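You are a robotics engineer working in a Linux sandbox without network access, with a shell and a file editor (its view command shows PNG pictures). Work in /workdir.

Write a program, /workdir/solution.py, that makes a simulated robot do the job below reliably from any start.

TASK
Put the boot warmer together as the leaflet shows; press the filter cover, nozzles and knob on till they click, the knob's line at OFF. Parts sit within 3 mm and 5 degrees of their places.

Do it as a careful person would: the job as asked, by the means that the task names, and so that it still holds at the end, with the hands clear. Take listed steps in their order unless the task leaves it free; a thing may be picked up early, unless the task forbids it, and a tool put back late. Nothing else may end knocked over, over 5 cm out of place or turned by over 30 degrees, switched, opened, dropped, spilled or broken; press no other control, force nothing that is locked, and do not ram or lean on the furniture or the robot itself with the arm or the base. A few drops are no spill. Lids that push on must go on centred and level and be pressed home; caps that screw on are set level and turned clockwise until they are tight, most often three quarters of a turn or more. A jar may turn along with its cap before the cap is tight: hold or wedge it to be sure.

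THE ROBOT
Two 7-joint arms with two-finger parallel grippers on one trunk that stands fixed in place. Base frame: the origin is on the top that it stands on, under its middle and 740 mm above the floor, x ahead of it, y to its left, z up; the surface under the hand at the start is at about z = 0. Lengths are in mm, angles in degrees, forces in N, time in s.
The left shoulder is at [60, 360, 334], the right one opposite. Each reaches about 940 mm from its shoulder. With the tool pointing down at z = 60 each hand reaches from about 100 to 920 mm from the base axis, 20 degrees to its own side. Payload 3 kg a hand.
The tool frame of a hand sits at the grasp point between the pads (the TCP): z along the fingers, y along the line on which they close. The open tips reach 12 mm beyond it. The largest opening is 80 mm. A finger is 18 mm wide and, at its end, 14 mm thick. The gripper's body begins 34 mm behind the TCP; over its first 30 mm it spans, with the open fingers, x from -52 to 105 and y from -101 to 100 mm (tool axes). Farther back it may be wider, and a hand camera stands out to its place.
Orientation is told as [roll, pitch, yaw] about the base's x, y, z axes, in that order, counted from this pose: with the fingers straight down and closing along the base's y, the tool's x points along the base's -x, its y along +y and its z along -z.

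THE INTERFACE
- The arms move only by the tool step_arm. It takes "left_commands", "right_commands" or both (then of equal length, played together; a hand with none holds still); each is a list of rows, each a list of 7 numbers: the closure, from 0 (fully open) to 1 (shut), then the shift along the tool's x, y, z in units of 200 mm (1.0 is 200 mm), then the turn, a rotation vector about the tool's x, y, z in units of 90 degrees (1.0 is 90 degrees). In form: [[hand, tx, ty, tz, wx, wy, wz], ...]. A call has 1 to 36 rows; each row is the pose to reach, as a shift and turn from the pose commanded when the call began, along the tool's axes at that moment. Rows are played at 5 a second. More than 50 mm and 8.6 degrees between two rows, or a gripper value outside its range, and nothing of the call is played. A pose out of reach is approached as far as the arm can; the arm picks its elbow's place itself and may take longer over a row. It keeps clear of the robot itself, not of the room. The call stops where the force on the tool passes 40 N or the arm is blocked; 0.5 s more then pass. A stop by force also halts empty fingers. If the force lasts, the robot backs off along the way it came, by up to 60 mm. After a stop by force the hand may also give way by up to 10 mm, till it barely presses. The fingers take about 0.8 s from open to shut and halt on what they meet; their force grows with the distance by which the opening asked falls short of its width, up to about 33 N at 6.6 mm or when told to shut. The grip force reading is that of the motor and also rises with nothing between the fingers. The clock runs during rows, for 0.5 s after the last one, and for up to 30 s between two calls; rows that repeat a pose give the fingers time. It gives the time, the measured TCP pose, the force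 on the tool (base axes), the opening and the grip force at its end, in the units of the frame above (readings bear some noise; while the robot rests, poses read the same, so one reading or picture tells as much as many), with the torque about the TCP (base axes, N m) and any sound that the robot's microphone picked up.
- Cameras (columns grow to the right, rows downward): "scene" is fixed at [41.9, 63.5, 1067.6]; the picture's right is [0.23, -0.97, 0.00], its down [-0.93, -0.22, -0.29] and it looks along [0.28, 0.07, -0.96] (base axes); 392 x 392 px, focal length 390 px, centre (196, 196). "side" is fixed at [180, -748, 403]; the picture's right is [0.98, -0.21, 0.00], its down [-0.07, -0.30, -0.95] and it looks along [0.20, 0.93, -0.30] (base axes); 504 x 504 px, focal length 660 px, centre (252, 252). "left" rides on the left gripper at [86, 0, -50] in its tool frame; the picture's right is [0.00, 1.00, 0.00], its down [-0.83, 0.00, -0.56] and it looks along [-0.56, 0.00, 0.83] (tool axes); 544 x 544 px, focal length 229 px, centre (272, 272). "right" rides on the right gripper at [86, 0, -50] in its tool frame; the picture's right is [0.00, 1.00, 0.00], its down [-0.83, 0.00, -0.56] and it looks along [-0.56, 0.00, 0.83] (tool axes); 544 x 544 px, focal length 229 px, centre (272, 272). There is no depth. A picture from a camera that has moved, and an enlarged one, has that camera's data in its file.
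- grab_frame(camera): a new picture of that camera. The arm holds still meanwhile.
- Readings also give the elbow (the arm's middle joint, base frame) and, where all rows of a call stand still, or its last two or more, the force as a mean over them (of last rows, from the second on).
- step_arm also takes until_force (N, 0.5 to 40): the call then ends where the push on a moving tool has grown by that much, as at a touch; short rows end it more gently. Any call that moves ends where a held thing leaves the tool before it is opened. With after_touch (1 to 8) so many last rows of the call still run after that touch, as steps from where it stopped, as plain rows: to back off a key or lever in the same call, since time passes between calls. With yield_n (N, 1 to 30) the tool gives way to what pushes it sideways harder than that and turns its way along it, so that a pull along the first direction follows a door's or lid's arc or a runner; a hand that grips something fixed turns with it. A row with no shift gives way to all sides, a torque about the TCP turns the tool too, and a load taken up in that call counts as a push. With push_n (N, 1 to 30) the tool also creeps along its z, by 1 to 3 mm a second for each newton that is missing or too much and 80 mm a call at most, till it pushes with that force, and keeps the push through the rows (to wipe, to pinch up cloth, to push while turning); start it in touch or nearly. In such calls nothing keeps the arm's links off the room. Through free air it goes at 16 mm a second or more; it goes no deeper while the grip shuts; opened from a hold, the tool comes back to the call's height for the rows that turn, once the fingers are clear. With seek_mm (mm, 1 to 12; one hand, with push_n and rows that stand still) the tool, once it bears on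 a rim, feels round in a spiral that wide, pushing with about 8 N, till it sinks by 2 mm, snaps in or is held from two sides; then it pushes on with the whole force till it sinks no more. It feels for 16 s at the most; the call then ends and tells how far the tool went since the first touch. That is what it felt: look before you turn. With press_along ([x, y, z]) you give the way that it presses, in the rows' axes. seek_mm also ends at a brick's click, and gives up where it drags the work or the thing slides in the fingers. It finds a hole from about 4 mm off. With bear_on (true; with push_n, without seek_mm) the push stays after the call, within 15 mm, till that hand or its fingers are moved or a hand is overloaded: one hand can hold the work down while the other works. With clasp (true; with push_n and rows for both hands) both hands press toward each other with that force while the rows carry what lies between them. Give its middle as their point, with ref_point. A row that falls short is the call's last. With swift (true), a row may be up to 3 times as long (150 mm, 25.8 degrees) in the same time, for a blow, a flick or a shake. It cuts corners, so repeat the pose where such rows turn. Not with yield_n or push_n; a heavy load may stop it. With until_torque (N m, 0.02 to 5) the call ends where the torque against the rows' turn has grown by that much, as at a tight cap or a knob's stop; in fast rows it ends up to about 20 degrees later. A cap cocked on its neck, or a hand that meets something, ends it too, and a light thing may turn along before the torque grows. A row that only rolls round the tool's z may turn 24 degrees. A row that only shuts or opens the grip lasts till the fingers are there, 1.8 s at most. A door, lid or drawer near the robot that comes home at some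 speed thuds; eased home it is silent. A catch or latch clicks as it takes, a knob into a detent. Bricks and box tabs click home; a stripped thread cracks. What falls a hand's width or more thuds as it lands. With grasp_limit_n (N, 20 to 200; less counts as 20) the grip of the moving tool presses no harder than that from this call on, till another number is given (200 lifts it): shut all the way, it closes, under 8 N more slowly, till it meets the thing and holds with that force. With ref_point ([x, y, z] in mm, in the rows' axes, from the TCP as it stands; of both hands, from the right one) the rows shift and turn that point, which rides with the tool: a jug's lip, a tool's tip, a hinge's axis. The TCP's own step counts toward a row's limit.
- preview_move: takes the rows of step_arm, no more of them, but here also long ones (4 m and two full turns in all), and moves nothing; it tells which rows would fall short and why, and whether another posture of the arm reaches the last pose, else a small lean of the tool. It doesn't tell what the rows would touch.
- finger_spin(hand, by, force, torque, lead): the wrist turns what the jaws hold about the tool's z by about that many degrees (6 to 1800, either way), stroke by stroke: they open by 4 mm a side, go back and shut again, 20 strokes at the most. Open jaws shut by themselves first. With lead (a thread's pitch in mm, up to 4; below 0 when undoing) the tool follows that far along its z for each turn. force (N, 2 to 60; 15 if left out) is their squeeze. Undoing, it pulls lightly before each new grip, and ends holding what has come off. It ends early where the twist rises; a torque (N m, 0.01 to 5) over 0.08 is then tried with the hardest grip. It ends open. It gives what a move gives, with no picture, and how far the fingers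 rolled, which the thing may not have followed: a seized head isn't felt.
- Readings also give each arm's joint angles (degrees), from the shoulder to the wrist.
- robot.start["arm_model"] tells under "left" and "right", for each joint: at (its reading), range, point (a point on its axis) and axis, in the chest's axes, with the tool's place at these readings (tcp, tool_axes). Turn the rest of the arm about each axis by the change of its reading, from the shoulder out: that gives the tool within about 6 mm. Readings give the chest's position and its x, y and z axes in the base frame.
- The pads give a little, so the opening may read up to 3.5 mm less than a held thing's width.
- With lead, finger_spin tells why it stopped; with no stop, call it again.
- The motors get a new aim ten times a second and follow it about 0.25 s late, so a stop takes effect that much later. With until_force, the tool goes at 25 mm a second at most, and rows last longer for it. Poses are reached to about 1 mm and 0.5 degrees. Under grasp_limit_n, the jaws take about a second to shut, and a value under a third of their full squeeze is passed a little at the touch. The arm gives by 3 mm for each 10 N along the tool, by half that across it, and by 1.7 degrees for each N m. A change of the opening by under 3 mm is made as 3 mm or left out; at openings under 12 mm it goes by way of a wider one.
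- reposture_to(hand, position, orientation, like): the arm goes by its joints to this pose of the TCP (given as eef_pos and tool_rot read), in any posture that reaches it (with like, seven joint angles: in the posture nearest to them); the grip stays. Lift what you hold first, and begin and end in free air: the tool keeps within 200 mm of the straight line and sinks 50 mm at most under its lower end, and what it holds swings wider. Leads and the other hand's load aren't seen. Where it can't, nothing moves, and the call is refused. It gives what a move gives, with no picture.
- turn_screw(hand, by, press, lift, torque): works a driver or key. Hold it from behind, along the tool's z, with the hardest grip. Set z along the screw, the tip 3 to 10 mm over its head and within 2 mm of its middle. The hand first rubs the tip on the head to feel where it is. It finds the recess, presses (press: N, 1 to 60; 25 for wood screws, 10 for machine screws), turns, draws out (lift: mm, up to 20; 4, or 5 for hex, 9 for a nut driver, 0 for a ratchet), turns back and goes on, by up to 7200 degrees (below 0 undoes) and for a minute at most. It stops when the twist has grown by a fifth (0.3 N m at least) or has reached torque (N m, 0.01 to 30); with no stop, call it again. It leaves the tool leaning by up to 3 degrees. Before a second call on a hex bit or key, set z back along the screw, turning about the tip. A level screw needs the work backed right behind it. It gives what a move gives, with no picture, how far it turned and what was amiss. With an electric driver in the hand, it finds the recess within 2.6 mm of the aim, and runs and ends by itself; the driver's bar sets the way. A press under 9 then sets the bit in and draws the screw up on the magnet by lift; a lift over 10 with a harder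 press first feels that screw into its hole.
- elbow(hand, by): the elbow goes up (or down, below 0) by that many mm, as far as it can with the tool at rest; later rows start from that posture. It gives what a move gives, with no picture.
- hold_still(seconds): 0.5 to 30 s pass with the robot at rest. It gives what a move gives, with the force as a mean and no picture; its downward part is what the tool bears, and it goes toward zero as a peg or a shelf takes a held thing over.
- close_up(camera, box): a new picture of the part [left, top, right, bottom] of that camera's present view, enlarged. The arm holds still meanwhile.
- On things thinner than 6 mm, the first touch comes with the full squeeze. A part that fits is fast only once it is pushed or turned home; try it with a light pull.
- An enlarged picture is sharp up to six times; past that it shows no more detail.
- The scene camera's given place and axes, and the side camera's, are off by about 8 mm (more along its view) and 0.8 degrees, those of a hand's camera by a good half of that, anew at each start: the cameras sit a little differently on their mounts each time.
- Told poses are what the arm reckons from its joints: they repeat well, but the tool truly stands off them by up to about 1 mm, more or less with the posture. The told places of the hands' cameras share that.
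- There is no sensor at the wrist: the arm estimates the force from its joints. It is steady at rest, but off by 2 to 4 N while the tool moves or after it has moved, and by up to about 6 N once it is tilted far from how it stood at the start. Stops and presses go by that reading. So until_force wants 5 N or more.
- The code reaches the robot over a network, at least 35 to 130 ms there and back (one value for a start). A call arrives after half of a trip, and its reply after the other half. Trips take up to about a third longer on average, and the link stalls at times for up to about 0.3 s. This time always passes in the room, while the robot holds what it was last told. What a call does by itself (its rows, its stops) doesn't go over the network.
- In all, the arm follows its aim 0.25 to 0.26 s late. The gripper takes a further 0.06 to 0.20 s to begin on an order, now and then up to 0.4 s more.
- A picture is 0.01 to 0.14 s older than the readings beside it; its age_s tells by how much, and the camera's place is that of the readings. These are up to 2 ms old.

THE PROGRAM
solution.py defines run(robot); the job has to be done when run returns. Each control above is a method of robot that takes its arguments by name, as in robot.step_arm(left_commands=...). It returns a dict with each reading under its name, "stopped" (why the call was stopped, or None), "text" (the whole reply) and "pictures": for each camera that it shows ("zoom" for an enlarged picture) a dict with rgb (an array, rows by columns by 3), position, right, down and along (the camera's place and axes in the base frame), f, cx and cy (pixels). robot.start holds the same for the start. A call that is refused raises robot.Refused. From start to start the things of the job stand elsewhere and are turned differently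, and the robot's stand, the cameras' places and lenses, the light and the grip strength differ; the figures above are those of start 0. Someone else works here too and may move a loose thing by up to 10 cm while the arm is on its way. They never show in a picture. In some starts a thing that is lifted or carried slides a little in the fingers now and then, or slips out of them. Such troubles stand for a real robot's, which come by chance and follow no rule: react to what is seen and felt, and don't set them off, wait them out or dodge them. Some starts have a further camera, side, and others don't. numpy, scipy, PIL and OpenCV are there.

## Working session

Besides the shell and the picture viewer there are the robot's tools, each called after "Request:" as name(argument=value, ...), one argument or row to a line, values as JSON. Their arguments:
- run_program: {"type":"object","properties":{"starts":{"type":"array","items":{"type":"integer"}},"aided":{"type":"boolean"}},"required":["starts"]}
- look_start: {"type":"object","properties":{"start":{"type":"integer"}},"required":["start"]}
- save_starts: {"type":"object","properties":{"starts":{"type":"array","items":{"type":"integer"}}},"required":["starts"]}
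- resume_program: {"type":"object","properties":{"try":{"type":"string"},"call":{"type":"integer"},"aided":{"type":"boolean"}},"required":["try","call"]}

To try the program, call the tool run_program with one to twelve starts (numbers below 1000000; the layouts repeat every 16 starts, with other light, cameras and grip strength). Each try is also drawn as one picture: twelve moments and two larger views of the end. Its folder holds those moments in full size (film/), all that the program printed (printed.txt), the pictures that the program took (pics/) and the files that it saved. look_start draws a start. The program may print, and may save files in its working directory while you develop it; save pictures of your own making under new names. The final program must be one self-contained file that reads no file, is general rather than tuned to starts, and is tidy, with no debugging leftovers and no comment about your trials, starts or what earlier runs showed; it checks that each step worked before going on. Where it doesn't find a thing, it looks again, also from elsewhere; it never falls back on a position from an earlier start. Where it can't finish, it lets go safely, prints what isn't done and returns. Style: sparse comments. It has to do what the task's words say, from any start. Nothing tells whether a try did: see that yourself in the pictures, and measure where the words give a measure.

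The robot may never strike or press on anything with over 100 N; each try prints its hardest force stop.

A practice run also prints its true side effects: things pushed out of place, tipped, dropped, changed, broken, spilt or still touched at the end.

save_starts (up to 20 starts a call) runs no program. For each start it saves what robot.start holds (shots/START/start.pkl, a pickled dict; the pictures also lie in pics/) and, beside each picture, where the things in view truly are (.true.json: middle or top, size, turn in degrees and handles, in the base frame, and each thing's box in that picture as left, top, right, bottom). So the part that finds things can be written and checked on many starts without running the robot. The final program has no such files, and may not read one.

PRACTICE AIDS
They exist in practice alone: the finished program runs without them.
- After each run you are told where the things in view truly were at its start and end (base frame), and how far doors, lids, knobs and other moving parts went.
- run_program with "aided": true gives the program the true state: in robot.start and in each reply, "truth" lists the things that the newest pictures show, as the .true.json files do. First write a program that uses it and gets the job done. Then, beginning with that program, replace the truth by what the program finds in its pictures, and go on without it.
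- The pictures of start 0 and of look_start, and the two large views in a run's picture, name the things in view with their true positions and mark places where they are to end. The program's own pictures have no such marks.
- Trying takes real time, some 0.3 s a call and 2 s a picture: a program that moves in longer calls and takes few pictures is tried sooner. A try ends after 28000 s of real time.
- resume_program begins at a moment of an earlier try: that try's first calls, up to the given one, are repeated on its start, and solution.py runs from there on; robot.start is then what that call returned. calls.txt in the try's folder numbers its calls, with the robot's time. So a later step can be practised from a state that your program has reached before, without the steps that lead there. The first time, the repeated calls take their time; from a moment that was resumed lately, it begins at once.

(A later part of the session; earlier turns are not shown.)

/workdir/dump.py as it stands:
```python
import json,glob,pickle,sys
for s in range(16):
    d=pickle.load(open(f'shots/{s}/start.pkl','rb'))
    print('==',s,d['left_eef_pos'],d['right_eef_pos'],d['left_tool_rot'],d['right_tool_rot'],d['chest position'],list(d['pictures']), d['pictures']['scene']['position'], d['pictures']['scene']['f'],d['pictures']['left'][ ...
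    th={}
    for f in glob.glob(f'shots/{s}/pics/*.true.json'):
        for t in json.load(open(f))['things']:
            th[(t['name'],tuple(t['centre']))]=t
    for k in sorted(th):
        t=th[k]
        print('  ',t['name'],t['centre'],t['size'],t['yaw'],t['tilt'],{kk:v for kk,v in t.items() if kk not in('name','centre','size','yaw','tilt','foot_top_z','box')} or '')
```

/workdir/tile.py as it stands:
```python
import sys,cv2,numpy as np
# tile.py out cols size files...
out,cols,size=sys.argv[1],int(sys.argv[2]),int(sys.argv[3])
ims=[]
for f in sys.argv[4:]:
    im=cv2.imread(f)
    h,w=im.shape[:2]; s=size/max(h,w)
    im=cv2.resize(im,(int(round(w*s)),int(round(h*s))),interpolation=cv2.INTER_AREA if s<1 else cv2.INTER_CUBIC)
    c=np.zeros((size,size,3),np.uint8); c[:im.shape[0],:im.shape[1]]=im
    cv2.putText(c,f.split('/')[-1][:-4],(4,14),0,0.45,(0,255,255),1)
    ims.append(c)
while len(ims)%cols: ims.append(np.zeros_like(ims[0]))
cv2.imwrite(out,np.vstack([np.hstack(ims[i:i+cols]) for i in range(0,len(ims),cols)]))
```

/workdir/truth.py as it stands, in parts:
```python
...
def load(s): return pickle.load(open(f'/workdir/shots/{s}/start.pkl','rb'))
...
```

```bash
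cd /workdir; cat dev.py truth.py t_plan.py lib0.py fitdim.py; python3 dump.py
```

```text
import glob,sys,time
from truth import *
exec(compile(''.join(open(f).read() for f in sorted(glob.glob('/workdir/src/*.py'))),'src','exec'))
np.set_printoptions(precision=1,suppress=True,linewidth=200)
NAMES={k.name:k for k in (FILTER,COVER,KNOB,NOZZLE,LONG_TUBE,SHORT_TUBE,CARTRIDGE,BASE,BOARD,LEAFLET,RED_GEAR,YELLOW_GEAR)}
def true_things(s):
    out=[]; seen=[]
    for ss in STARTS:
        if ss%16!=s%16: continue
        for t in things(ss):
            if t['name'] not in NAMES or any(n==t['name'] and np.linalg.norm(np.subtract(c,t['centre']))<9 for n,c in seen): continue
            seen.append((t['name'],t['centre']))
            k=NAMES[t['name']]; c=np.array(t['centre']); R=turn(Z,t['yaw'])
            if t['tilt']==90: R=R@turn(Y,90); T=pose(c-R@k.middle,R)
            elif k is LEAFLET: T=pose([*(c-R@[0,96,0])[:2],0],R)
            elif k is BASE: T=pose([*(c-R@[0,1.5,0])[:2],0],R)
            else: T=pose([*c[:2],t['foot_top_z'][0]],R)
            out.append(Thing(k,T))
    return out
import json,glob,pickle,os
def load(s): return pickle.load(open(f'/workdir/shots/{s}/start.pkl','rb'))
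def things(s):
    th={}
    for f in glob.glob(f'/workdir/shots/{s}/pics/*.true.json'):
        for t in json.load(open(f))['things']: th[(t['name'],tuple(t['centre']))]=t
    return [th[k] for k in sorted(th)]
STARTS=sorted(int(x) for x in os.listdir('/workdir/shots'))
from dev import *
for s in map(int,sys.argv[1:]):
    P=Planner(load(s)); P.things=true_things(s); P.q=dict(P.parked)
    base=[t for t in P.things if t.kind is BASE][0]; line=f'== {s}: '; t0=time.time()
    for st in leaflet_steps():
        goal=base.T@st.seat; res=[]
        for part in [t for t in P.things if t.kind is st.kind and not t.fitted]:
            r=P.transfer(part,goal,st.depth+HOVER,st.kind.spins)
            res.append((r[2] if r else 999,part,r))
        c,part,r=min(res,key=lambda x:x[0])
        if r:
            pick,put,_=r; h=pick.hand; P.q[other_hand(h)]=P.parked[other_hand(h)]
            a=P.route(h,pick.q_near,pick.grasp.gap)
            ch=P.chains[h]; P.q[h]=ch.solve(shifted(ch.forward(pick.q),LIFT*Z),pick.q[None])[0][0]
            b=P.route(h,put.q_near,pick.grasp.width,part,place(np.linalg.inv(pick.grasp.T),part.kind.shell)); P.q[h]=put.q_near
            part.T=goal; P.q[h]=put.q_near
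            line+=f"{st.kind.name.split()[-1][:4]} {h[0]}{pick.grasp.tilt}{'' if pick.grasp.height==st.kind.grips[0] else '*'} c{c:.0f} r{a and len(a)},{b and len(b)} | "
        else: line+=f"{st.kind.name} FAIL{part.middle} | "; part.T=goal
        part.fitted=True
    print(line,round(time.time()-t0),flush=True)
import numpy as np, cv2
from scipy.spatial.transform import Rotation as Rot
R0=np.diag([-1.,1,-1])
def rpy(r,p,y): return Rot.from_euler('xyz',[r,p,y],degrees=True).as_matrix()@R0
def to_rpy(R): return Rot.from_matrix(R@R0).as_euler('xyz',degrees=True)
def proj(c,P):
    d=np.asarray(P,float)-c['position']; z=d@c['along']
    return np.stack([c['cx']+c['f']*(d@c['right'])/z,c['cy']+c['f']*(d@c['down'])/z],-1)
class Bot:
    def __init__(s,robot):
        s.r=robot; s.last=robot.start; s.cmd={}; s.grip={'left':0.,'right':0.}
        for h in('left','right'): s.sync(h); s.grip[h]=0. if s.last[h+'_finger_gap']>78 else (1. if s.last[h+'_gripper_force']>5 else 1-s.last[h+'_finger_gap']/80)
    def pose(s,h): return np.array(s.last[h+'_eef_pos'],float),rpy(*s.last[h+'_tool_rot'])
    def sync(s,h): s.cmd[h]=s.pose(h)
    def info(s,h,tag=''):
        l=s.last
        print(tag,'t',l['clock'],h,l[h+'_eef_pos'],l[h+'_tool_rot'],'F',l[h+'_ft_force'],'T',l[h+'_torque'],'gap',l[h+'_finger_gap'],l[h+'_gripper_force'],'q',l[h+'_joint angles'],'STOP',l['stopped'],{k:v for k,v in l.items() if not k.startswith(('left','right','chest','clock','text','truth','pictures','stopped','arm_model'))})
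    def move(s,h,p=None,R=None,g=None,step=40,astep=8,hold=0,**kw):
        p0,Ra=s.cmd[h]; p=p0 if p is None else np.array(p,float); R=Ra if R is None else R
        if g is not None: s.grip[h]=g
        rv=Rot.from_matrix(Ra.T@R).as_rotvec(degrees=True); d=Ra.T@(p-p0)
        n=max(1,int(np.ceil(max(np.linalg.norm(d)/step,np.linalg.norm(rv)/astep))))
        if n+hold>36:
            s.move(h,(p+p0)/2,Ra@Rot.from_rotvec(rv/2,degrees=True).as_matrix(),None,step,astep,0,**kw)
            if s.last['stopped']: return s.last
            return s.move(h,p,R,None,step,astep,hold,**kw)
        rows=[[s.grip[h],*(d*min(1,k/n)/200),*(rv*min(1,k/n)/90)] for k in range(1,n+1+hold)]
        s.last=s.r.step_arm(**{h+'_commands':[[float(x) for x in r] for r in rows]},**kw)
        s.cmd[h]=(p,R)
        if s.last['stopped'] or 'push_n' in kw or np.linalg.norm(s.pose(h)[0]-p)>6: s.sync(h)
        return s.last
    def pic(s,c): return s.r.grab_frame(camera=c)['pictures'][c]
    def zoom(s,c,box): return s.r.close_up(camera=c,box=[float(b) for b in box])['pictures']['zoom']
    def zoom_at(s,c,P,half,ref=None):
        ref=ref or s.pic(c); u=proj(ref,P); n=ref['rgb'].shape[0]; u=np.clip(u,half,n-half)
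        return s.zoom(c,[u[0]-half,u[1]-half,u[0]+half,u[1]+half])
import pickle,numpy as np,cv2
from lib0 import *
from scipy.optimize import least_squares
from scipy.ndimage import map_coordinates,gaussian_filter1d
def corr(c,k):
    A=np.array([c['right'],c['down'],c['along']]); d=dict(c)
    d['position']=c['position']+k[:3]@A
    A=Rot.from_rotvec(k[3:6],degrees=True).as_matrix()@A
    d['right'],d['down'],d['along']=A; return d
def circ(x,y,z,r,n=40):
    a=np.arange(n)*2*np.pi/n; N=np.stack([np.cos(a),np.sin(a),0*a],1)
    return np.array([x,y,z])+r*N,N
def rectg(x,y,z,a,b):
    P=[];N=[]
    for t in np.linspace(-.8,.8,9):
        for s in(-1,1):
            P+=[[x+t*a,y+s*b,z],[x+s*a,y+t*b*.8,z]]; N+=[[0,s,0],[s,0,0]]
    return np.array(P),np.array(N,float)
D0=dict(sp=45,sy=42,sz=86,ro=21,ri=16.5,riz=84,wy=-38,wz=72,wi=23.5,wo=26,cx=72,cy=-38,cz=76,ca=20.7,cb=9.7,coa=24.5,cob=13.5,kx=132,ky=-38,kz=72,kr=2.5,bx=362,by=135,ba=-88)
def model(d):
    out=[]
    for m in(-3,-1,1,3):
        out.append((*circ(m*d['sp'],d['sy'],d['sz'],d['ro']),-1)); out.append((*circ(m*d['sp'],d['sy'],d['riz'],d['ri']),1))
    out.append((*circ(0,d['wy'],d['wz'],d['wi']),1)); out.append((*circ(0,d['wy'],d['wz'],d['wo']),-1))
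    for s in(-1,1):
        out.append((*rectg(s*d['cx'],d['cy'],d['cz'],d['ca'],d['cb']),1)); out.append((*rectg(s*d['cx'],d['cy'],d['cz'],d['coa'],d['cob']),-1))
    out.append((*circ(d['kx'],d['ky'],d['kz'],d['kr'],16),-1))
    R=Rot.from_euler('z',d['ba'],degrees=True).as_matrix()
    P=np.vstack([o[0] for o in out])@R.T+[d['bx'],d['by'],0]; N=np.vstack([o[1] for o in out])@R.T
    return P,N,np.concatenate([[o[2]]*len(o[0]) for o in out])
def search(c,P,N,S,mm):
    u=proj(c,P); T=np.cross([0,0,1],N); t=proj(c,P+.1*T)-u; t/=np.linalg.norm(t,axis=1)[:,None]
    n=np.stack([t[:,1],-t[:,0]],1); n*=np.sign(((proj(c,P+.1*N)-u)*n).sum(1))[:,None]
    sc=c['f']/np.median((P-c['position'])@c['along']); w=max(2.5,mm*sc)
    s=np.arange(-w-1,w+1.01,.5); g=np.log(c['rgb'].mean(2)+10)
    pr=0
    for o in(-1.5,0,1.5):
        Q=u[:,None]+s[None,:,None]*n[:,None]+o*t[:,None]-.5
        pr=pr+map_coordinates(g,[Q[...,1],Q[...,0]],order=1,mode='nearest')/3
    G=gaussian_filter1d(pr,1.5,axis=1,order=1,mode='nearest')*S[:,None]
    i=G[:,1:-1].argmax(1)+1; r=np.arange(len(i)); a,b,cc=G[r,i-1],G[r,i],G[r,i+1]
    off=s[i]+.5*np.clip(.5*(a-cc)/(a-2*b+cc-1e-9),-1,1)
    ok=(b>0.012)&(b>a)&(b>cc)&(u>8).all(1)&(u<c['rgb'].shape[0]-8).all(1)
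    return u+off[:,None]*n,n,ok,sc
if __name__=='__main__':
    log=pickle.load(open('runs/004_start0/log.pkl','rb'))
    Z=[c for t,_,c in log if t=='zoom']
    d=dict(D0); k=np.zeros(6)
    for it,mm in enumerate((5,4,3,3,2,2,1.5,1.5,1.2,1,1,1)):
        free=['bx','by','ba'] if it<3 else [x for x in d if x not in('sy',)]
        if it>=3 and it<5: free=[x for x in free if x not in('sz','ri','riz','ro','wi','wo','kr')]
        P,N,S=model(d); M=[search(corr(c,k),P,N,S,mm) for c in Z]
        def res(x):
            dd=dict(d); dd.update(zip(free,x[6:])); P=model(dd)[0]
            return np.concatenate([((proj(corr(c,x[:6]),P[ok])-q[ok])*n[ok]).sum(1)/sc for c,(q,n,ok,sc) in zip(Z,M)])
        r=least_squares(res,np.r_[k,[d[x] for x in free]],loss='cauchy',f_scale=mm/4)
        k=r.x[:6]; d.update(zip(free,r.x[6:])); print(mm,len(r.fun),np.median(abs(r.fun)).round(3),k.round(2))
    print({a:round(float(b),2) for a,b in d.items()})
    ims=[]
    for c in (Z[1],Z[8]):
        im=cv2.resize(np.clip(c['rgb']*2.,0,255).astype(np.uint8),None,fx=1.4,fy=1.4,interpolation=cv2.INTER_CUBIC)
        for u in proj(corr(c,k),model(d)[0]): cv2.circle(im,tuple(((u*1.4-.5)*16).astype(int)),12,(255,255,0),-1,cv2.LINE_AA,4)
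        ims.append(im)
    cv2.imwrite('/tmp/a.png',np.hstack(ims)[...,::-1]); pickle.dump((k,d),open('cal0.pkl','wb'))
== 0 [341.5, 452.9, 327.5] [482.6, 49.2, 372.1] [0.0, 0.0, 0.1] [0.0, 0.0, 0.1] [0.1, 0.0, 334.2] ['scene', 'right', 'left', 'side'] [  41.9   63.5 1067.6] 390.3 229.1 (392, 392, 3) (544, 544, 3)
   air filter [169.0, 231.0, 12.0] [45.0, 45.0, 24.0] 66.0 0 
   charcoal cartridge [233.0, 304.0, 21.0] [40.0, 18.0, 42.0] 122.0 0 
   charcoal cartridge [275.0, 390.0, 21.0] [40.0, 18.0, 42.0] -83.0 0 
   filter cover [188.0, 94.0, 14.0] [59.0, 59.0, 28.0] 146.0 0 
   leaflet [617.0, 115.0, 133.0] [420.0, 193.0, 265.0] -90.0 0 
   long tube [215.0, 473.0, 80.0] [32.0, 32.0, 160.0] -73.0 0 
   long tube [380.0, 480.0, 80.0] [32.0, 32.0, 160.0] -34.0 0 
   nozzle [339.0, -199.0, 21.0] [44.0, 44.0, 42.0] 8.0 0 
   nozzle [355.0, -102.0, 21.0] [44.0, 44.0, 42.0] 13.0 0 
   nozzle [429.0, -97.0, 21.0] [44.0, 44.0, 42.0] -107.0 0 
   nozzle [460.0, -220.0, 21.0] [44.0, 44.0, 42.0] 50.0 0 
   peg board [378.0, 380.0, 18.0] [125.0, 125.0, 36.0] -90.0 0 
   short tube [467.0, 420.0, 50.0] [32.0, 32.0, 100.0] -5.0 0 
   short tube [485.0, 74.0, 50.0] [32.0, 32.0, 100.0] 74.0 0 
   timer knob [282.0, -69.0, 10.0] [30.0, 30.0, 20.0] -32.0 0 
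   warmer base [362.0, 135.0, 43.0] [330.0, 163.0, 86.0] -88.0 0 
== 1 [549.4, 386.7, 288.4] [528.6, -118.3, 348.0] [0.0, 0.0, 0.1] [0.0, 0.0, 0.0] [0.1, -0.2, 334.1] ['scene', 'right', 'left', 'side'] [  30.8   18.9 1095.1] 421.4 229.1 (392, 392, 3) (544, 544, 3)
   air filter [118.0, -72.0, 12.0] [45.0, 45.0, 24.0] 73.0 0 
   charcoal cartridge [183.0, 137.0, 21.0] [40.0, 18.0, 42.0] 87.0 0 
   charcoal cartridge [198.0, 390.0, 21.0] [40.0, 18.0, 42.0] 131.0 0 
   filter cover [225.0, -58.0, 14.0] [59.0, 59.0, 28.0] -85.0 0 
   leaflet [624.0, 110.0, 133.0] [420.0, 193.0, 265.0] -90.0 0 
   long tube [272.0, 324.0, 80.0] [32.0, 32.0, 160.0] -13.0 0 
   long tube [481.0, 304.0, 80.0] [32.0, 32.0, 160.0] 168.0 0 
   nozzle [325.0, -111.0, 21.0] [44.0, 44.0, 42.0] -95.0 0 
   nozzle [376.0, -192.0, 21.0] [44.0, 44.0, 42.0] 12.0 0 
   nozzle [455.0, -124.0, 21.0] [44.0, 44.0, 42.0] 165.0 0 
   nozzle [489.0, -208.0, 21.0] [44.0, 44.0, 42.0] -115.0 0 
   peg board [377.0, 387.0, 18.0] [125.0, 125.0, 36.0] -88.0 0 
   short tube [205.0, 487.0, 50.0] [32.0, 32.0, 100.0] -143.0 0 
   short tube [379.0, 412.0, 66.0] [32.0, 32.0, 100.0] -72.0 0 
   timer knob [247.0, -145.0, 10.0] [30.0, 30.0, 20.0] -57.0 0 
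   warmer base [359.0, 115.0, 43.0] [330.0, 163.0, 86.0] -90.0 0 
== 2 [412.2, 548.8, 371.2] [485.3, 6.9, 354.6] [0.0, 0.0, 0.1] [0.0, 0.0, 0.0] [0.0, 0.1, 334.1] ['scene', 'right', 'left', 'side'] [ 332.2  282.3 1078.3] 419.3 229.1 (392, 392, 3) (544, 544, 3)
   air filter [88.0, 101.0, 12.0] [45.0, 45.0, 24.0] -6.0 0 
   charcoal cartridge [208.0, 452.0, 21.0] [40.0, 18.0, 42.0] 48.0 0 
   charcoal cartridge [547.0, 499.0, 21.0] [40.0, 18.0, 42.0] -6.0 0 
   filter cover [164.0, 224.0, 14.0] [59.0, 59.0, 28.0] -177.0 0 
   leaflet [624.0, 208.0, 133.0] [420.0, 193.0, 265.0] -90.0 0 
   long tube [277.0, 420.0, 80.0] [32.0, 32.0, 160.0] -14.0 0 
   long tube [478.0, 468.0, 80.0] [32.0, 32.0, 160.0] -31.0 0 
   nozzle [293.0, -6.0, 21.0] [44.0, 44.0, 42.0] -153.0 0 
   nozzle [339.0, -107.0, 21.0] [44.0, 44.0, 42.0] -94.0 0 
   nozzle [475.0, -31.0, 21.0] [44.0, 44.0, 42.0] 148.0 0 
   nozzle [504.0, -130.0, 21.0] [44.0, 44.0, 42.0] -45.0 0 
   peg board [378.0, 480.0, 18.0] [125.0, 125.0, 36.0] -90.0 0 
   short tube [184.0, 357.0, 50.0] [32.0, 32.0, 100.0] 84.0 0 
   short tube [479.0, 279.0, 50.0] [32.0, 32.0, 100.0] -77.0 0 
   timer knob [242.0, -81.0, 10.0] [30.0, 30.0, 20.0] 125.0 0 
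   warmer base [360.0, 215.0, 43.0] [330.0, 163.0, 86.0] -90.0 0 
== 3 [480.4, 469.0, 278.7] [484.8, -28.8, 360.2] [0.0, 0.0, -0.1] [0.0, 0.0, 0.0] [-0.1, -0.0, 334.1] ['scene', 'right', 'left', 'side'] [  73.9  108.8 1070.5] 386.1 229.1 (392, 392, 3) (544, 544, 3)
   air filter [157.0, 114.0, 12.0] [45.0, 45.0, 24.0] -87.0 0 
   charcoal cartridge [164.0, 452.0, 21.0] [40.0, 18.0, 42.0] 43.0 0 
   charcoal cartridge [456.0, 255.0, 21.0] [40.0, 18.0, 42.0] -136.0 0 
   filter cover [164.0, -28.0, 14.0] [59.0, 59.0, 28.0] 155.0 0 
   leaflet [617.0, 115.0, 133.0] [420.0, 193.0, 265.0] -90.0 0 
   long tube [181.0, 377.0, 80.0] [32.0, 32.0, 160.0] 56.0 0 
   long tube [254.0, 335.0, 80.0] [32.0, 32.0, 160.0] -124.0 0 
   nozzle [217.0, -211.0, 21.0] [44.0, 44.0, 42.0] -65.0 0 
   nozzle [363.0, -141.0, 21.0] [44.0, 44.0, 42.0] -65.0 0 
   nozzle [375.0, -246.0, 21.0] [44.0, 44.0, 42.0] -169.0 0 
   nozzle [476.0, -140.0, 21.0] [44.0, 44.0, 42.0] 162.0 0 
   peg board [378.0, 380.0, 18.0] [125.0, 125.0, 36.0] -90.0 0 
   short tube [132.0, 211.0, 50.0] [32.0, 32.0, 100.0] 145.0 0 
   short tube [342.0, 489.0, 50.0] [32.0, 32.0, 100.0] 127.0 0 
   timer knob [290.0, -90.0, 10.0] [30.0, 30.0, 20.0] 82.0 0 
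   warmer base [328.0, 132.0, 43.0] [330.0, 163.0, 86.0] -91.0 0 
== 4 [68.7, 779.8, 310.2] [548.1, 109.9, 325.9] [0.0, 0.0, 0.0] [-0.1, 0.1, 0.2] [0.0, -0.0, 334.1] ['scene', 'right', 'left', 'side'] [ 454.4  611.1 1116. ] 390.0 229.1 (392, 392, 3) (544, 544, 3)
   air filter [183.0, 247.0, 12.0] [45.0, 45.0, 24.0] 27.0 0 
   charcoal cartridge [254.0, 516.0, 21.0] [40.0, 18.0, 42.0] -158.0 0 
   charcoal cartridge [530.0, 552.0, 21.0] [40.0, 18.0, 42.0] -110.0 0 
   filter cover [167.0, 159.0, 14.0] [59.0, 59.0, 28.0] 17.0 0 
   leaflet [584.0, 273.0, 133.0] [420.0, 193.0, 265.0] -87.0 0 
   long tube [167.0, 440.0, 80.0] [32.0, 32.0, 160.0] 10.0 0 
   long tube [352.0, 582.0, 80.0] [32.0, 32.0, 160.0] 124.0 0 
   nozzle [297.0, -110.0, 21.0] [44.0, 44.0, 42.0] 78.0 0 
   nozzle [324.0, 0.0, 21.0] [44.0, 44.0, 42.0] 81.0 0 
   nozzle [407.0, 5.0, 21.0] [44.0, 44.0, 42.0] 36.0 0 
   nozzle [496.0, -109.0, 21.0] [44.0, 44.0, 42.0] -96.0 0 
   short tube [240.0, 439.0, 50.0] [32.0, 32.0, 100.0] -67.0 0 
   short tube [244.0, 377.0, 50.0] [32.0, 32.0, 100.0] -100.0 0 
   timer knob [150.0, 65.0, 10.0] [30.0, 30.0, 20.0] 161.0 0 
   warmer base [371.0, 233.0, 43.0] [330.0, 163.0, 86.0] -91.0 0 
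== 5 [399.6, 539.8, 367.3] [694.9, -360.6, 241.2] [0.0, 0.0, 0.0] [0.0, -0.1, 0.0] [0.1, 0.2, 334.0] ['scene', 'right', 'left', 'side'] [  34.9   15.3 1173.4] 439.0 229.1 (392, 392, 3) (544, 544, 3)
   air filter [186.0, 305.0, 12.0] [45.0, 45.0, 24.0] 95.0 0 
   charcoal cartridge [272.0, 536.0, 21.0] [40.0, 18.0, 42.0] 16.0 0 
   charcoal cartridge [483.0, 369.0, 21.0] [40.0, 18.0, 42.0] 112.0 0 
   filter cover [151.0, 157.0, 14.0] [59.0, 59.0, 28.0] -126.0 0 
   leaflet [617.0, -515.0, 133.0] [420.0, 193.0, 265.0] -90.0 0 
   long tube [178.0, 373.0, 80.0] [32.0, 32.0, 160.0] 12.0 0 
   long tube [209.0, 497.0, 80.0] [32.0, 32.0, 160.0] 28.0 0 
   nozzle [244.0, -97.0, 21.0] [44.0, 44.0, 42.0] -112.0 0 
   nozzle [271.0, 11.0, 21.0] [44.0, 44.0, 42.0] 176.0 0 
   nozzle [370.0, -49.0, 21.0] [44.0, 44.0, 42.0] -51.0 0 
   nozzle [461.0, -63.0, 21.0] [44.0, 44.0, 42.0] 44.0 0 
   peg board [378.0, 480.0, 18.0] [125.0, 125.0, 36.0] -90.0 0 
   short tube [273.0, 434.0, 50.0] [32.0, 32.0, 100.0] 2.0 0 
   short tube [481.0, 566.0, 50.0] [32.0, 32.0, 100.0] -176.0 0 
   timer knob [218.0, 81.0, 10.0] [30.0, 30.0, 20.0] -111.0 0 
   warmer base [363.0, 231.0, 43.0] [330.0, 163.0, 86.0] -92.0 0 
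== 6 [67.8, 779.4, 309.1] [558.2, 45.9, 301.0] [-0.1, 0.0, 0.0] [0.1, 0.0, 0.0] [-0.1, -0.0, 334.1] ['scene', 'right', 'left', 'side'] [ 363.   167.8 1077. ] 361.1 229.1 (392, 392, 3) (544, 544, 3)
   air filter [103.0, 577.0, 12.0] [45.0, 45.0, 24.0] -1.0 0 
   charcoal cartridge [197.0, 592.0, 21.0] [40.0, 18.0, 42.0] 24.0 0 
   charcoal cartridge [212.0, 700.0, 21.0] [40.0, 18.0, 42.0] 80.0 0 
   filter cover [125.0, 220.0, 14.0] [59.0, 59.0, 28.0] 85.0 0 
   large gear [408.0, -97.0, 23.0] [50.0, 49.0, 46.0] -76.0 0 
   long tube [199.0, 416.0, 80.0] [32.0, 32.0, 160.0] -144.0 0 
   long tube [485.0, 451.0, 80.0] [32.0, 32.0, 160.0] -66.0 0 
   nozzle [226.0, 182.0, 21.0] [44.0, 44.0, 42.0] -117.0 0 
   nozzle [339.0, 53.0, 21.0] [44.0, 44.0, 42.0] 51.0 0 
   nozzle [376.0, 175.0, 21.0] [44.0, 44.0, 42.0] -95.0 0 
   nozzle [536.0, 108.0, 21.0] [44.0, 44.0, 42.0] 42.0 0 
   short tube [407.0, 647.0, 50.0] [32.0, 32.0, 100.0] 13.0 0 
   short tube [441.0, 763.0, 50.0] [32.0, 32.0, 100.0] 175.0 0 
   small gear [358.0, -23.0, 10.0] [34.0, 34.0, 20.0] -79.0 0 
   timer knob [207.0, 83.0, 10.0] [30.0, 30.0, 20.0] 178.0 0 
   warmer base [350.0, 396.0, 43.0] [330.0, 163.0, 86.0] -88.0 0 
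== 7 [503.3, 439.0, 344.8] [592.1, -79.9, 344.1] [0.0, 0.0, 0.0] [0.0, 0.0, 0.1] [0.1, -0.1, 334.0] ['scene', 'right', 'left', 'side'] [  97.3    2.  1061.1] 347.1 229.1 (392, 392, 3) (544, 544, 3)
   air filter [206.0, 148.0, 12.0] [45.0, 45.0, 24.0] -108.0 0 
   charcoal cartridge [251.0, 422.0, 21.0] [40.0, 18.0, 42.0] 68.0 0 
   charcoal cartridge [481.0, 205.0, 21.0] [40.0, 18.0, 42.0] 110.0 0 
   filter cover [144.0, 12.0, 14.0] [59.0, 59.0, 28.0] -115.0 0 
   leaflet [621.0, 125.0, 133.0] [420.0, 193.0, 265.0] -90.0 0 
   long tube [325.0, 379.0, 32.0] [32.0, 32.0, 160.0] -93.0 90 
   long tube [481.0, 47.0, 80.0] [32.0, 32.0, 160.0] 112.0 0 
   nozzle [152.0, -147.0, 21.0] [44.0, 44.0, 42.0] -163.0 0 
   nozzle [278.0, -92.0, 21.0] [44.0, 44.0, 42.0] -99.0 0 
   nozzle [352.0, -188.0, 21.0] [44.0, 44.0, 42.0] -170.0 0 
   nozzle [466.0, -98.0, 21.0] [44.0, 44.0, 42.0] -20.0 0 
   peg board [378.0, 380.0, 18.0] [125.0, 125.0, 36.0] -90.0 0 
   short tube [155.0, 254.0, 50.0] [32.0, 32.0, 100.0] 163.0 0 
   short tube [503.0, 448.0, 50.0] [32.0, 32.0, 100.0] 48.0 0 
   timer knob [68.0, 57.0, 10.0] [30.0, 30.0, 20.0] 73.0 0 
   warmer base [359.0, 115.0, 43.0] [330.0, 163.0, 86.0] -90.0 0 
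== 8 [503.3, 480.5, 297.9] [619.1, 27.4, 295.9] [0.0, 0.0, 0.0] [0.0, 0.0, -0.1] [0.1, 0.1, 334.1] ['scene', 'right', 'left', 'side'] [  50.5  -10.8 1054.6] 383.1 229.1 (392, 392, 3) (544, 544, 3)
   air filter [125.0, 171.0, 12.0] [45.0, 45.0, 24.0] 59.0 0 
   charcoal cartridge [199.0, 272.0, 21.0] [40.0, 18.0, 42.0] 19.0 0 
   charcoal cartridge [540.0, 437.0, 21.0] [40.0, 18.0, 42.0] -158.0 0 
   filter cover [219.0, 49.0, 14.0] [59.0, 59.0, 28.0] 131.0 0 
   leaflet [609.0, 112.0, 133.0] [420.0, 193.0, 265.0] -89.0 0 
   long tube [233.0, 189.0, 80.0] [32.0, 32.0, 160.0] -94.0 0 
   long tube [266.0, 344.0, 80.0] [32.0, 32.0, 160.0] 48.0 0 
   nozzle [225.0, -126.0, 21.0] [44.0, 44.0, 42.0] 140.0 0 
   nozzle [271.0, -209.0, 21.0] [44.0, 44.0, 42.0] -73.0 0 
   nozzle [362.0, -103.0, 21.0] [44.0, 44.0, 42.0] -44.0 0 
   nozzle [404.0, -249.0, 21.0] [44.0, 44.0, 42.0] -137.0 0 
   peg board [378.0, 380.0, 18.0] [125.0, 125.0, 36.0] -90.0 0 
   short tube [253.0, 411.0, 50.0] [32.0, 32.0, 100.0] -118.0 0 
   short tube [282.0, 483.0, 50.0] [32.0, 32.0, 100.0] -99.0 0 
   timer knob [175.0, -59.0, 10.0] [30.0, 30.0, 20.0] 175.0 0 
   warmer base [408.0, 124.0, 43.0] [330.0, 163.0, 86.0] -91.0 0 
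== 9 [68.5, 779.9, 346.9] [577.8, 85.2, 296.0] [0.0, 0.0, 0.0] [0.0, 0.0, 0.0] [-0.1, -0.2, 333.9] ['scene', 'right', 'left', 'side'] [ 343.7  646.2 1069.2] 352.2 229.1 (392, 392, 3) (544, 544, 3)
   air filter [217.0, 393.0, 12.0] [45.0, 45.0, 24.0] -170.0 0 
   charcoal cartridge [489.0, 675.0, 21.0] [40.0, 18.0, 42.0] -24.0 0 
   charcoal cartridge [596.0, 628.0, 21.0] [40.0, 18.0, 42.0] 167.0 0 
   filter cover [184.0, 258.0, 14.0] [59.0, 59.0, 28.0] -123.0 0 
   leaflet [619.0, 340.0, 133.0] [420.0, 193.0, 265.0] -89.0 0 
   long tube [188.0, 483.0, 80.0] [32.0, 32.0, 160.0] 74.0 0 
   long tube [475.0, 510.0, 80.0] [32.0, 32.0, 160.0] -103.0 0 
   nozzle [367.0, 86.0, 21.0] [44.0, 44.0, 42.0] -14.0 0 
   nozzle [416.0, -23.0, 21.0] [44.0, 44.0, 42.0] -176.0 0 
   nozzle [459.0, 98.0, 21.0] [44.0, 44.0, 42.0] -124.0 0 
   nozzle [531.0, 66.0, 21.0] [44.0, 44.0, 42.0] -168.0 0 
   short tube [156.0, 591.0, 50.0] [32.0, 32.0, 100.0] 18.0 0 
   short tube [225.0, 541.0, 16.0] [32.0, 32.0, 100.0] 89.0 90 
   small gear [358.0, -123.0, 10.0] [34.0, 34.0, 20.0] -79.0 0 
   timer knob [157.0, 140.0, 10.0] [30.0, 30.0, 20.0] -108.0 0 
   warmer base [359.0, 315.0, 43.0] [330.0, 163.0, 86.0] -90.0 0 
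== 10 [68.9, 779.8, 365.9] [516.3, 22.2, 369.6] [0.0, 0.0, 0.0] [0.0, 0.0, 0.0] [-0.0, 0.0, 334.2] ['scene', 'right', 'left', 'side'] [ 510.   492.  1083.1] 463.6 229.1 (392, 392, 3) (544, 544, 3)
   air filter [207.0, 335.0, 12.0] [45.0, 45.0, 24.0] -46.0 0 
   charcoal cartridge [121.0, 228.0, 21.0] [40.0, 18.0, 42.0] 101.0 0 
   charcoal cartridge [181.0, 478.0, 21.0] [40.0, 18.0, 42.0] -155.0 0 
   filter cover [214.0, 171.0, 14.0] [59.0, 59.0, 28.0] -131.0 0 
   leaflet [620.0, 324.0, 133.0] [420.0, 193.0, 265.0] -89.0 0 
   long tube [125.0, 469.0, 80.0] [32.0, 32.0, 160.0] 172.0 0 
   long tube [162.0, 541.0, 80.0] [32.0, 32.0, 160.0] -1.0 0 
   nozzle [350.0, -22.0, 21.0] [44.0, 44.0, 42.0] -51.0 0 
   nozzle [382.0, 83.0, 21.0] [44.0, 44.0, 42.0] 113.0 0 
   nozzle [455.0, 89.0, 21.0] [44.0, 44.0, 42.0] 85.0 0 
   nozzle [471.0, 15.0, 21.0] [44.0, 44.0, 42.0] -153.0 0 
   short tube [206.0, 617.0, 50.0] [32.0, 32.0, 100.0] 170.0 0 
   short tube [478.0, 373.0, 50.0] [32.0, 32.0, 100.0] -28.0 0 
   small gear [358.0, -123.0, 10.0] [34.0, 34.0, 20.0] -79.0 0 
   timer knob [186.0, 72.0, 10.0] [30.0, 30.0, 20.0] 157.0 0 
   warmer base [360.0, 315.0, 43.0] [330.0, 163.0, 86.0] -90.0 0 
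== 11 [436.8, 510.1, 328.5] [485.2, 11.5, 266.3] [0.0, 0.0, 0.0] [0.0, 0.0, 0.0] [0.2, 0.0, 333.9] ['scene', 'right', 'left', 'side'] [ 113.6  132.3 1121.6] 413.9 229.1 (392, 392, 3) (544, 544, 3)
   air filter [208.0, 295.0, 12.0] [45.0, 45.0, 24.0] -62.0 0 
   charcoal cartridge [96.0, 193.0, 21.0] [40.0, 18.0, 42.0] 119.0 0 
   charcoal cartridge [268.0, 474.0, 21.0] [40.0, 18.0, 42.0] -135.0 0 
   filter cover [168.0, 108.0, 14.0] [59.0, 59.0, 28.0] 46.0 0 
   leaflet [617.0, 215.0, 133.0] [420.0, 193.0, 265.0] -90.0 0 
   long tube [329.0, 491.0, 96.0] [32.0, 32.0, 160.0] 27.0 0 
   long tube [485.0, 182.0, 80.0] [32.0, 32.0, 160.0] -80.0 0 
   nozzle [285.0, -163.0, 21.0] [44.0, 44.0, 42.0] 87.0 0 
   nozzle [303.0, -55.0, 21.0] [44.0, 44.0, 42.0] -62.0 0 
   nozzle [429.0, -187.0, 21.0] [44.0, 44.0, 42.0] -124.0 0 
   nozzle [431.0, -51.0, 21.0] [44.0, 44.0, 42.0] -125.0 0 
   peg board [378.0, 480.0, 18.0] [125.0, 125.0, 36.0] -90.0 0 
   short tube [480.0, 502.0, 50.0] [32.0, 32.0, 100.0] -105.0 0 
   short tube [485.0, 380.0, 50.0] [32.0, 32.0, 100.0] 43.0 0 
   timer knob [212.0, -104.0, 10.0] [30.0, 30.0, 20.0] -107.0 0 
   warmer base [352.0, 211.0, 43.0] [330.0, 163.0, 86.0] -93.0 0 
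== 12 [483.2, 431.3, 281.6] [483.7, -36.8, 296.1] [0.0, 0.0, 0.0] [0.0, -0.1, 0.1] [0.3, -0.0, 334.1] ['scene', 'right', 'left', 'side'] [ -43.4 -114.5 1057.6] 425.9 229.1 (392, 392, 3) (544, 544, 3)
   air filter [107.0, 95.0, 12.0] [45.0, 45.0, 24.0] 28.0 0 
   charcoal cartridge [128.0, 180.0, 21.0] [40.0, 18.0, 42.0] 102.0 0 
   charcoal cartridge [294.0, 430.0, 21.0] [40.0, 18.0, 42.0] 2.0 0 
   filter cover [150.0, -20.0, 14.0] [59.0, 59.0, 28.0] 121.0 0 
   leaflet [559.0, 128.0, 133.0] [420.0, 193.0, 265.0] -87.0 0 
   long tube [202.0, 351.0, 80.0] [32.0, 32.0, 160.0] 75.0 0 
   long tube [387.0, 348.0, 96.0] [32.0, 32.0, 160.0] 105.0 0 
   nozzle [201.0, -237.0, 21.0] [44.0, 44.0, 42.0] 37.0 0 
   nozzle [279.0, -254.0, 21.0] [44.0, 44.0, 42.0] -66.0 0 
   nozzle [365.0, -198.0, 21.0] [44.0, 44.0, 42.0] -68.0 0 
   nozzle [458.0, -184.0, 21.0] [44.0, 44.0, 42.0] -150.0 0 
   peg board [334.0, 341.0, 18.0] [125.0, 125.0, 36.0] -91.0 0 
   short tube [75.0, 208.0, 50.0] [32.0, 32.0, 100.0] -45.0 0 
   short tube [445.0, 388.0, 50.0] [32.0, 32.0, 100.0] 114.0 0 
   timer knob [133.0, -137.0, 10.0] [30.0, 30.0, 20.0] -151.0 0 
   warmer base [339.0, 54.0, 43.0] [330.0, 163.0, 86.0] -84.0 0 
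== 13 [426.0, 487.8, 355.9] [637.9, -75.4, 287.8] [0.0, 0.1, 0.0] [0.0, 0.0, 0.0] [0.0, 0.1, 334.2] ['scene', 'right', 'left', 'side'] [  26.1  -61.2 1016.8] 320.0 229.1 (392, 392, 3) (544, 544, 3)
   air filter [218.0, 106.0, 12.0] [45.0, 45.0, 24.0] 35.0 0 
   charcoal cartridge [203.0, 347.0, 21.0] [40.0, 18.0, 42.0] 152.0 0 
   charcoal cartridge [468.0, 317.0, 21.0] [40.0, 18.0, 42.0] 82.0 0 
   filter cover [181.0, -5.0, 14.0] [59.0, 59.0, 28.0] -89.0 0 
   leaflet [620.0, 114.0, 133.0] [420.0, 193.0, 265.0] -89.0 0 
   long tube [192.0, 251.0, 80.0] [32.0, 32.0, 160.0] 106.0 0 
   long tube [456.0, 414.0, 80.0] [32.0, 32.0, 160.0] 145.0 0 
   nozzle [221.0, -81.0, 21.0] [44.0, 44.0, 42.0] 36.0 0 
   nozzle [283.0, -217.0, 21.0] [44.0, 44.0, 42.0] 26.0 0 
   nozzle [375.0, -191.0, 21.0] [44.0, 44.0, 42.0] -116.0 0 
   nozzle [409.0, -110.0, 21.0] [44.0, 44.0, 42.0] -58.0 0 
   peg board [375.0, 359.0, 18.0] [125.0, 125.0, 36.0] -89.0 0 
   short tube [245.0, 295.0, 16.0] [32.0, 32.0, 100.0] 118.0 90 
   short tube [353.0, 478.0, 50.0] [32.0, 32.0, 100.0] 97.0 0 
   timer knob [139.0, -78.0, 10.0] [30.0, 30.0, 20.0] -66.0 0 
   warmer base [360.0, 115.0, 43.0] [330.0, 163.0, 86.0] -90.0 0 
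== 14 [483.7, 466.4, 290.9] [618.6, -5.5, 265.8] [0.0, 0.0, 0.1] [0.0, 0.0, 0.1] [-0.1, 0.1, 334.0] ['scene', 'right', 'left', 'side'] [  37.6  -65.4 1079.4] 365.5 229.1 (392, 392, 3) (544, 544, 3)
   air filter [189.0, 171.0, 12.0] [45.0, 45.0, 24.0] 164.0 0 
   charcoal cartridge [193.0, 97.0, 21.0] [40.0, 18.0, 42.0] -3.0 0 
   charcoal cartridge [481.0, 347.0, 21.0] [40.0, 18.0, 42.0] -160.0 0 
   filter cover [178.0, 27.0, 14.0] [59.0, 59.0, 28.0] -179.0 0 
   leaflet [617.0, 115.0, 133.0] [420.0, 193.0, 265.0] -90.0 0 
   long tube [233.0, 411.0, 80.0] [32.0, 32.0, 160.0] -46.0 0 
   long tube [467.0, 470.0, 80.0] [32.0, 32.0, 160.0] -120.0 0 
   nozzle [194.0, -77.0, 21.0] [44.0, 44.0, 42.0] -54.0 0 
   nozzle [290.0, -223.0, 21.0] [44.0, 44.0, 42.0] -42.0 0 
   nozzle [467.0, -127.0, 21.0] [44.0, 44.0, 42.0] 142.0 0 
   nozzle [551.0, -203.0, 21.0] [44.0, 44.0, 42.0] 112.0 0 
   peg board [378.0, 380.0, 18.0] [125.0, 125.0, 36.0] -90.0 0 
   short tube [178.0, 289.0, 50.0] [32.0, 32.0, 100.0] 5.0 0 
   short tube [291.0, 488.0, 50.0] [32.0, 32.0, 100.0] -83.0 0 
   timer knob [324.0, -150.0, 10.0] [30.0, 30.0, 20.0] 177.0 0 
   warmer base [399.0, 107.0, 43.0] [330.0, 163.0, 86.0] -93.0 0 
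== 15 [503.8, 451.7, 308.7] [523.7, -32.5, 264.9] [0.1, -0.1, 0.0] [0.0, 0.1, 0.0] [-0.0, 0.1, 333.8] ['scene', 'right', 'left', 'side'] [ 6.8800e+01 -6.0000e-01  1.0668e+03] 370.4 229.1 (392, 392, 3) (544, 544, 3)
   air filter [116.0, 146.0, 12.0] [45.0, 45.0, 24.0] 53.0 0 
   charcoal cartridge [164.0, 63.0, 21.0] [40.0, 18.0, 42.0] -95.0 0 
   charcoal cartridge [568.0, 340.0, 21.0] [40.0, 18.0, 42.0] 23.0 0 
   filter cover [219.0, -17.0, 14.0] [59.0, 59.0, 28.0] -125.0 0 
   leaflet [610.0, 77.0, 133.0] [420.0, 193.0, 265.0] -91.0 0 
   long tube [205.0, 134.0, 80.0] [32.0, 32.0, 160.0] -79.0 0 
   long tube [217.0, 370.0, 80.0] [32.0, 32.0, 160.0] -118.0 0 
   nozzle [292.0, -145.0, 21.0] [44.0, 44.0, 42.0] 120.0 0 
   nozzle [294.0, -254.0, 21.0] [44.0, 44.0, 42.0] -170.0 0 
   nozzle [412.0, -113.0, 21.0] [44.0, 44.0, 42.0] 127.0 0 
   nozzle [436.0, -230.0, 21.0] [44.0, 44.0, 42.0] -55.0 0 
   peg board [378.0, 380.0, 18.0] [125.0, 125.0, 36.0] -90.0 0 
   short tube [226.0, 485.0, 50.0] [32.0, 32.0, 100.0] 10.0 0 
   short tube [480.0, 458.0, 50.0] [32.0, 32.0, 100.0] 123.0 0 
   timer knob [137.0, -70.0, 10.0] [30.0, 30.0, 20.0] 172.0 0 
   warmer base [371.0, 132.0, 43.0] [330.0, 163.0, 86.0] -86.0 0 
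```

```bash
cd /workdir; python3 tile.py /tmp/a.png 2 700 start0/pics/000_scene.png start0/pics/000_right.png start0/pics/000_left.png start0/pics/000_side.png; ls runs; python3 -c "
import json;d=json.load(open('shots/0/pics/000_right.true.json'));print(d.keys());print(d['things'][:3])"
```

```text
002_start0
003_start0
004_start0
005_start0
008_start0
009_start0
dict_keys(['time_s', 'things'])
[{'name': 'warmer base', 'centre': [362.0, 135.0, 43.0], 'size': [330.0, 163.0, 86.0], 'yaw': -88.0, 'tilt': 0, 'foot_top_z': [0.0, 86.0], 'box': [195, 0, 497, 158]}, {'name': 'long tube', 'centre': [215.0, 473.0, 80.0], 'size': [32.0, 32.0, 160.0], 'yaw': -73.0, 'tilt': 0, 'foot_top_z': [0.0, 160.0]}, {'name': 'long tube', 'centre': [380.0, 480.0, 80.0], 'size': [32.0, 32.0, 160.0], 'yaw': -34.0, 'tilt': 0, 'foot_top_z': [0.0, 160.0]}]
```

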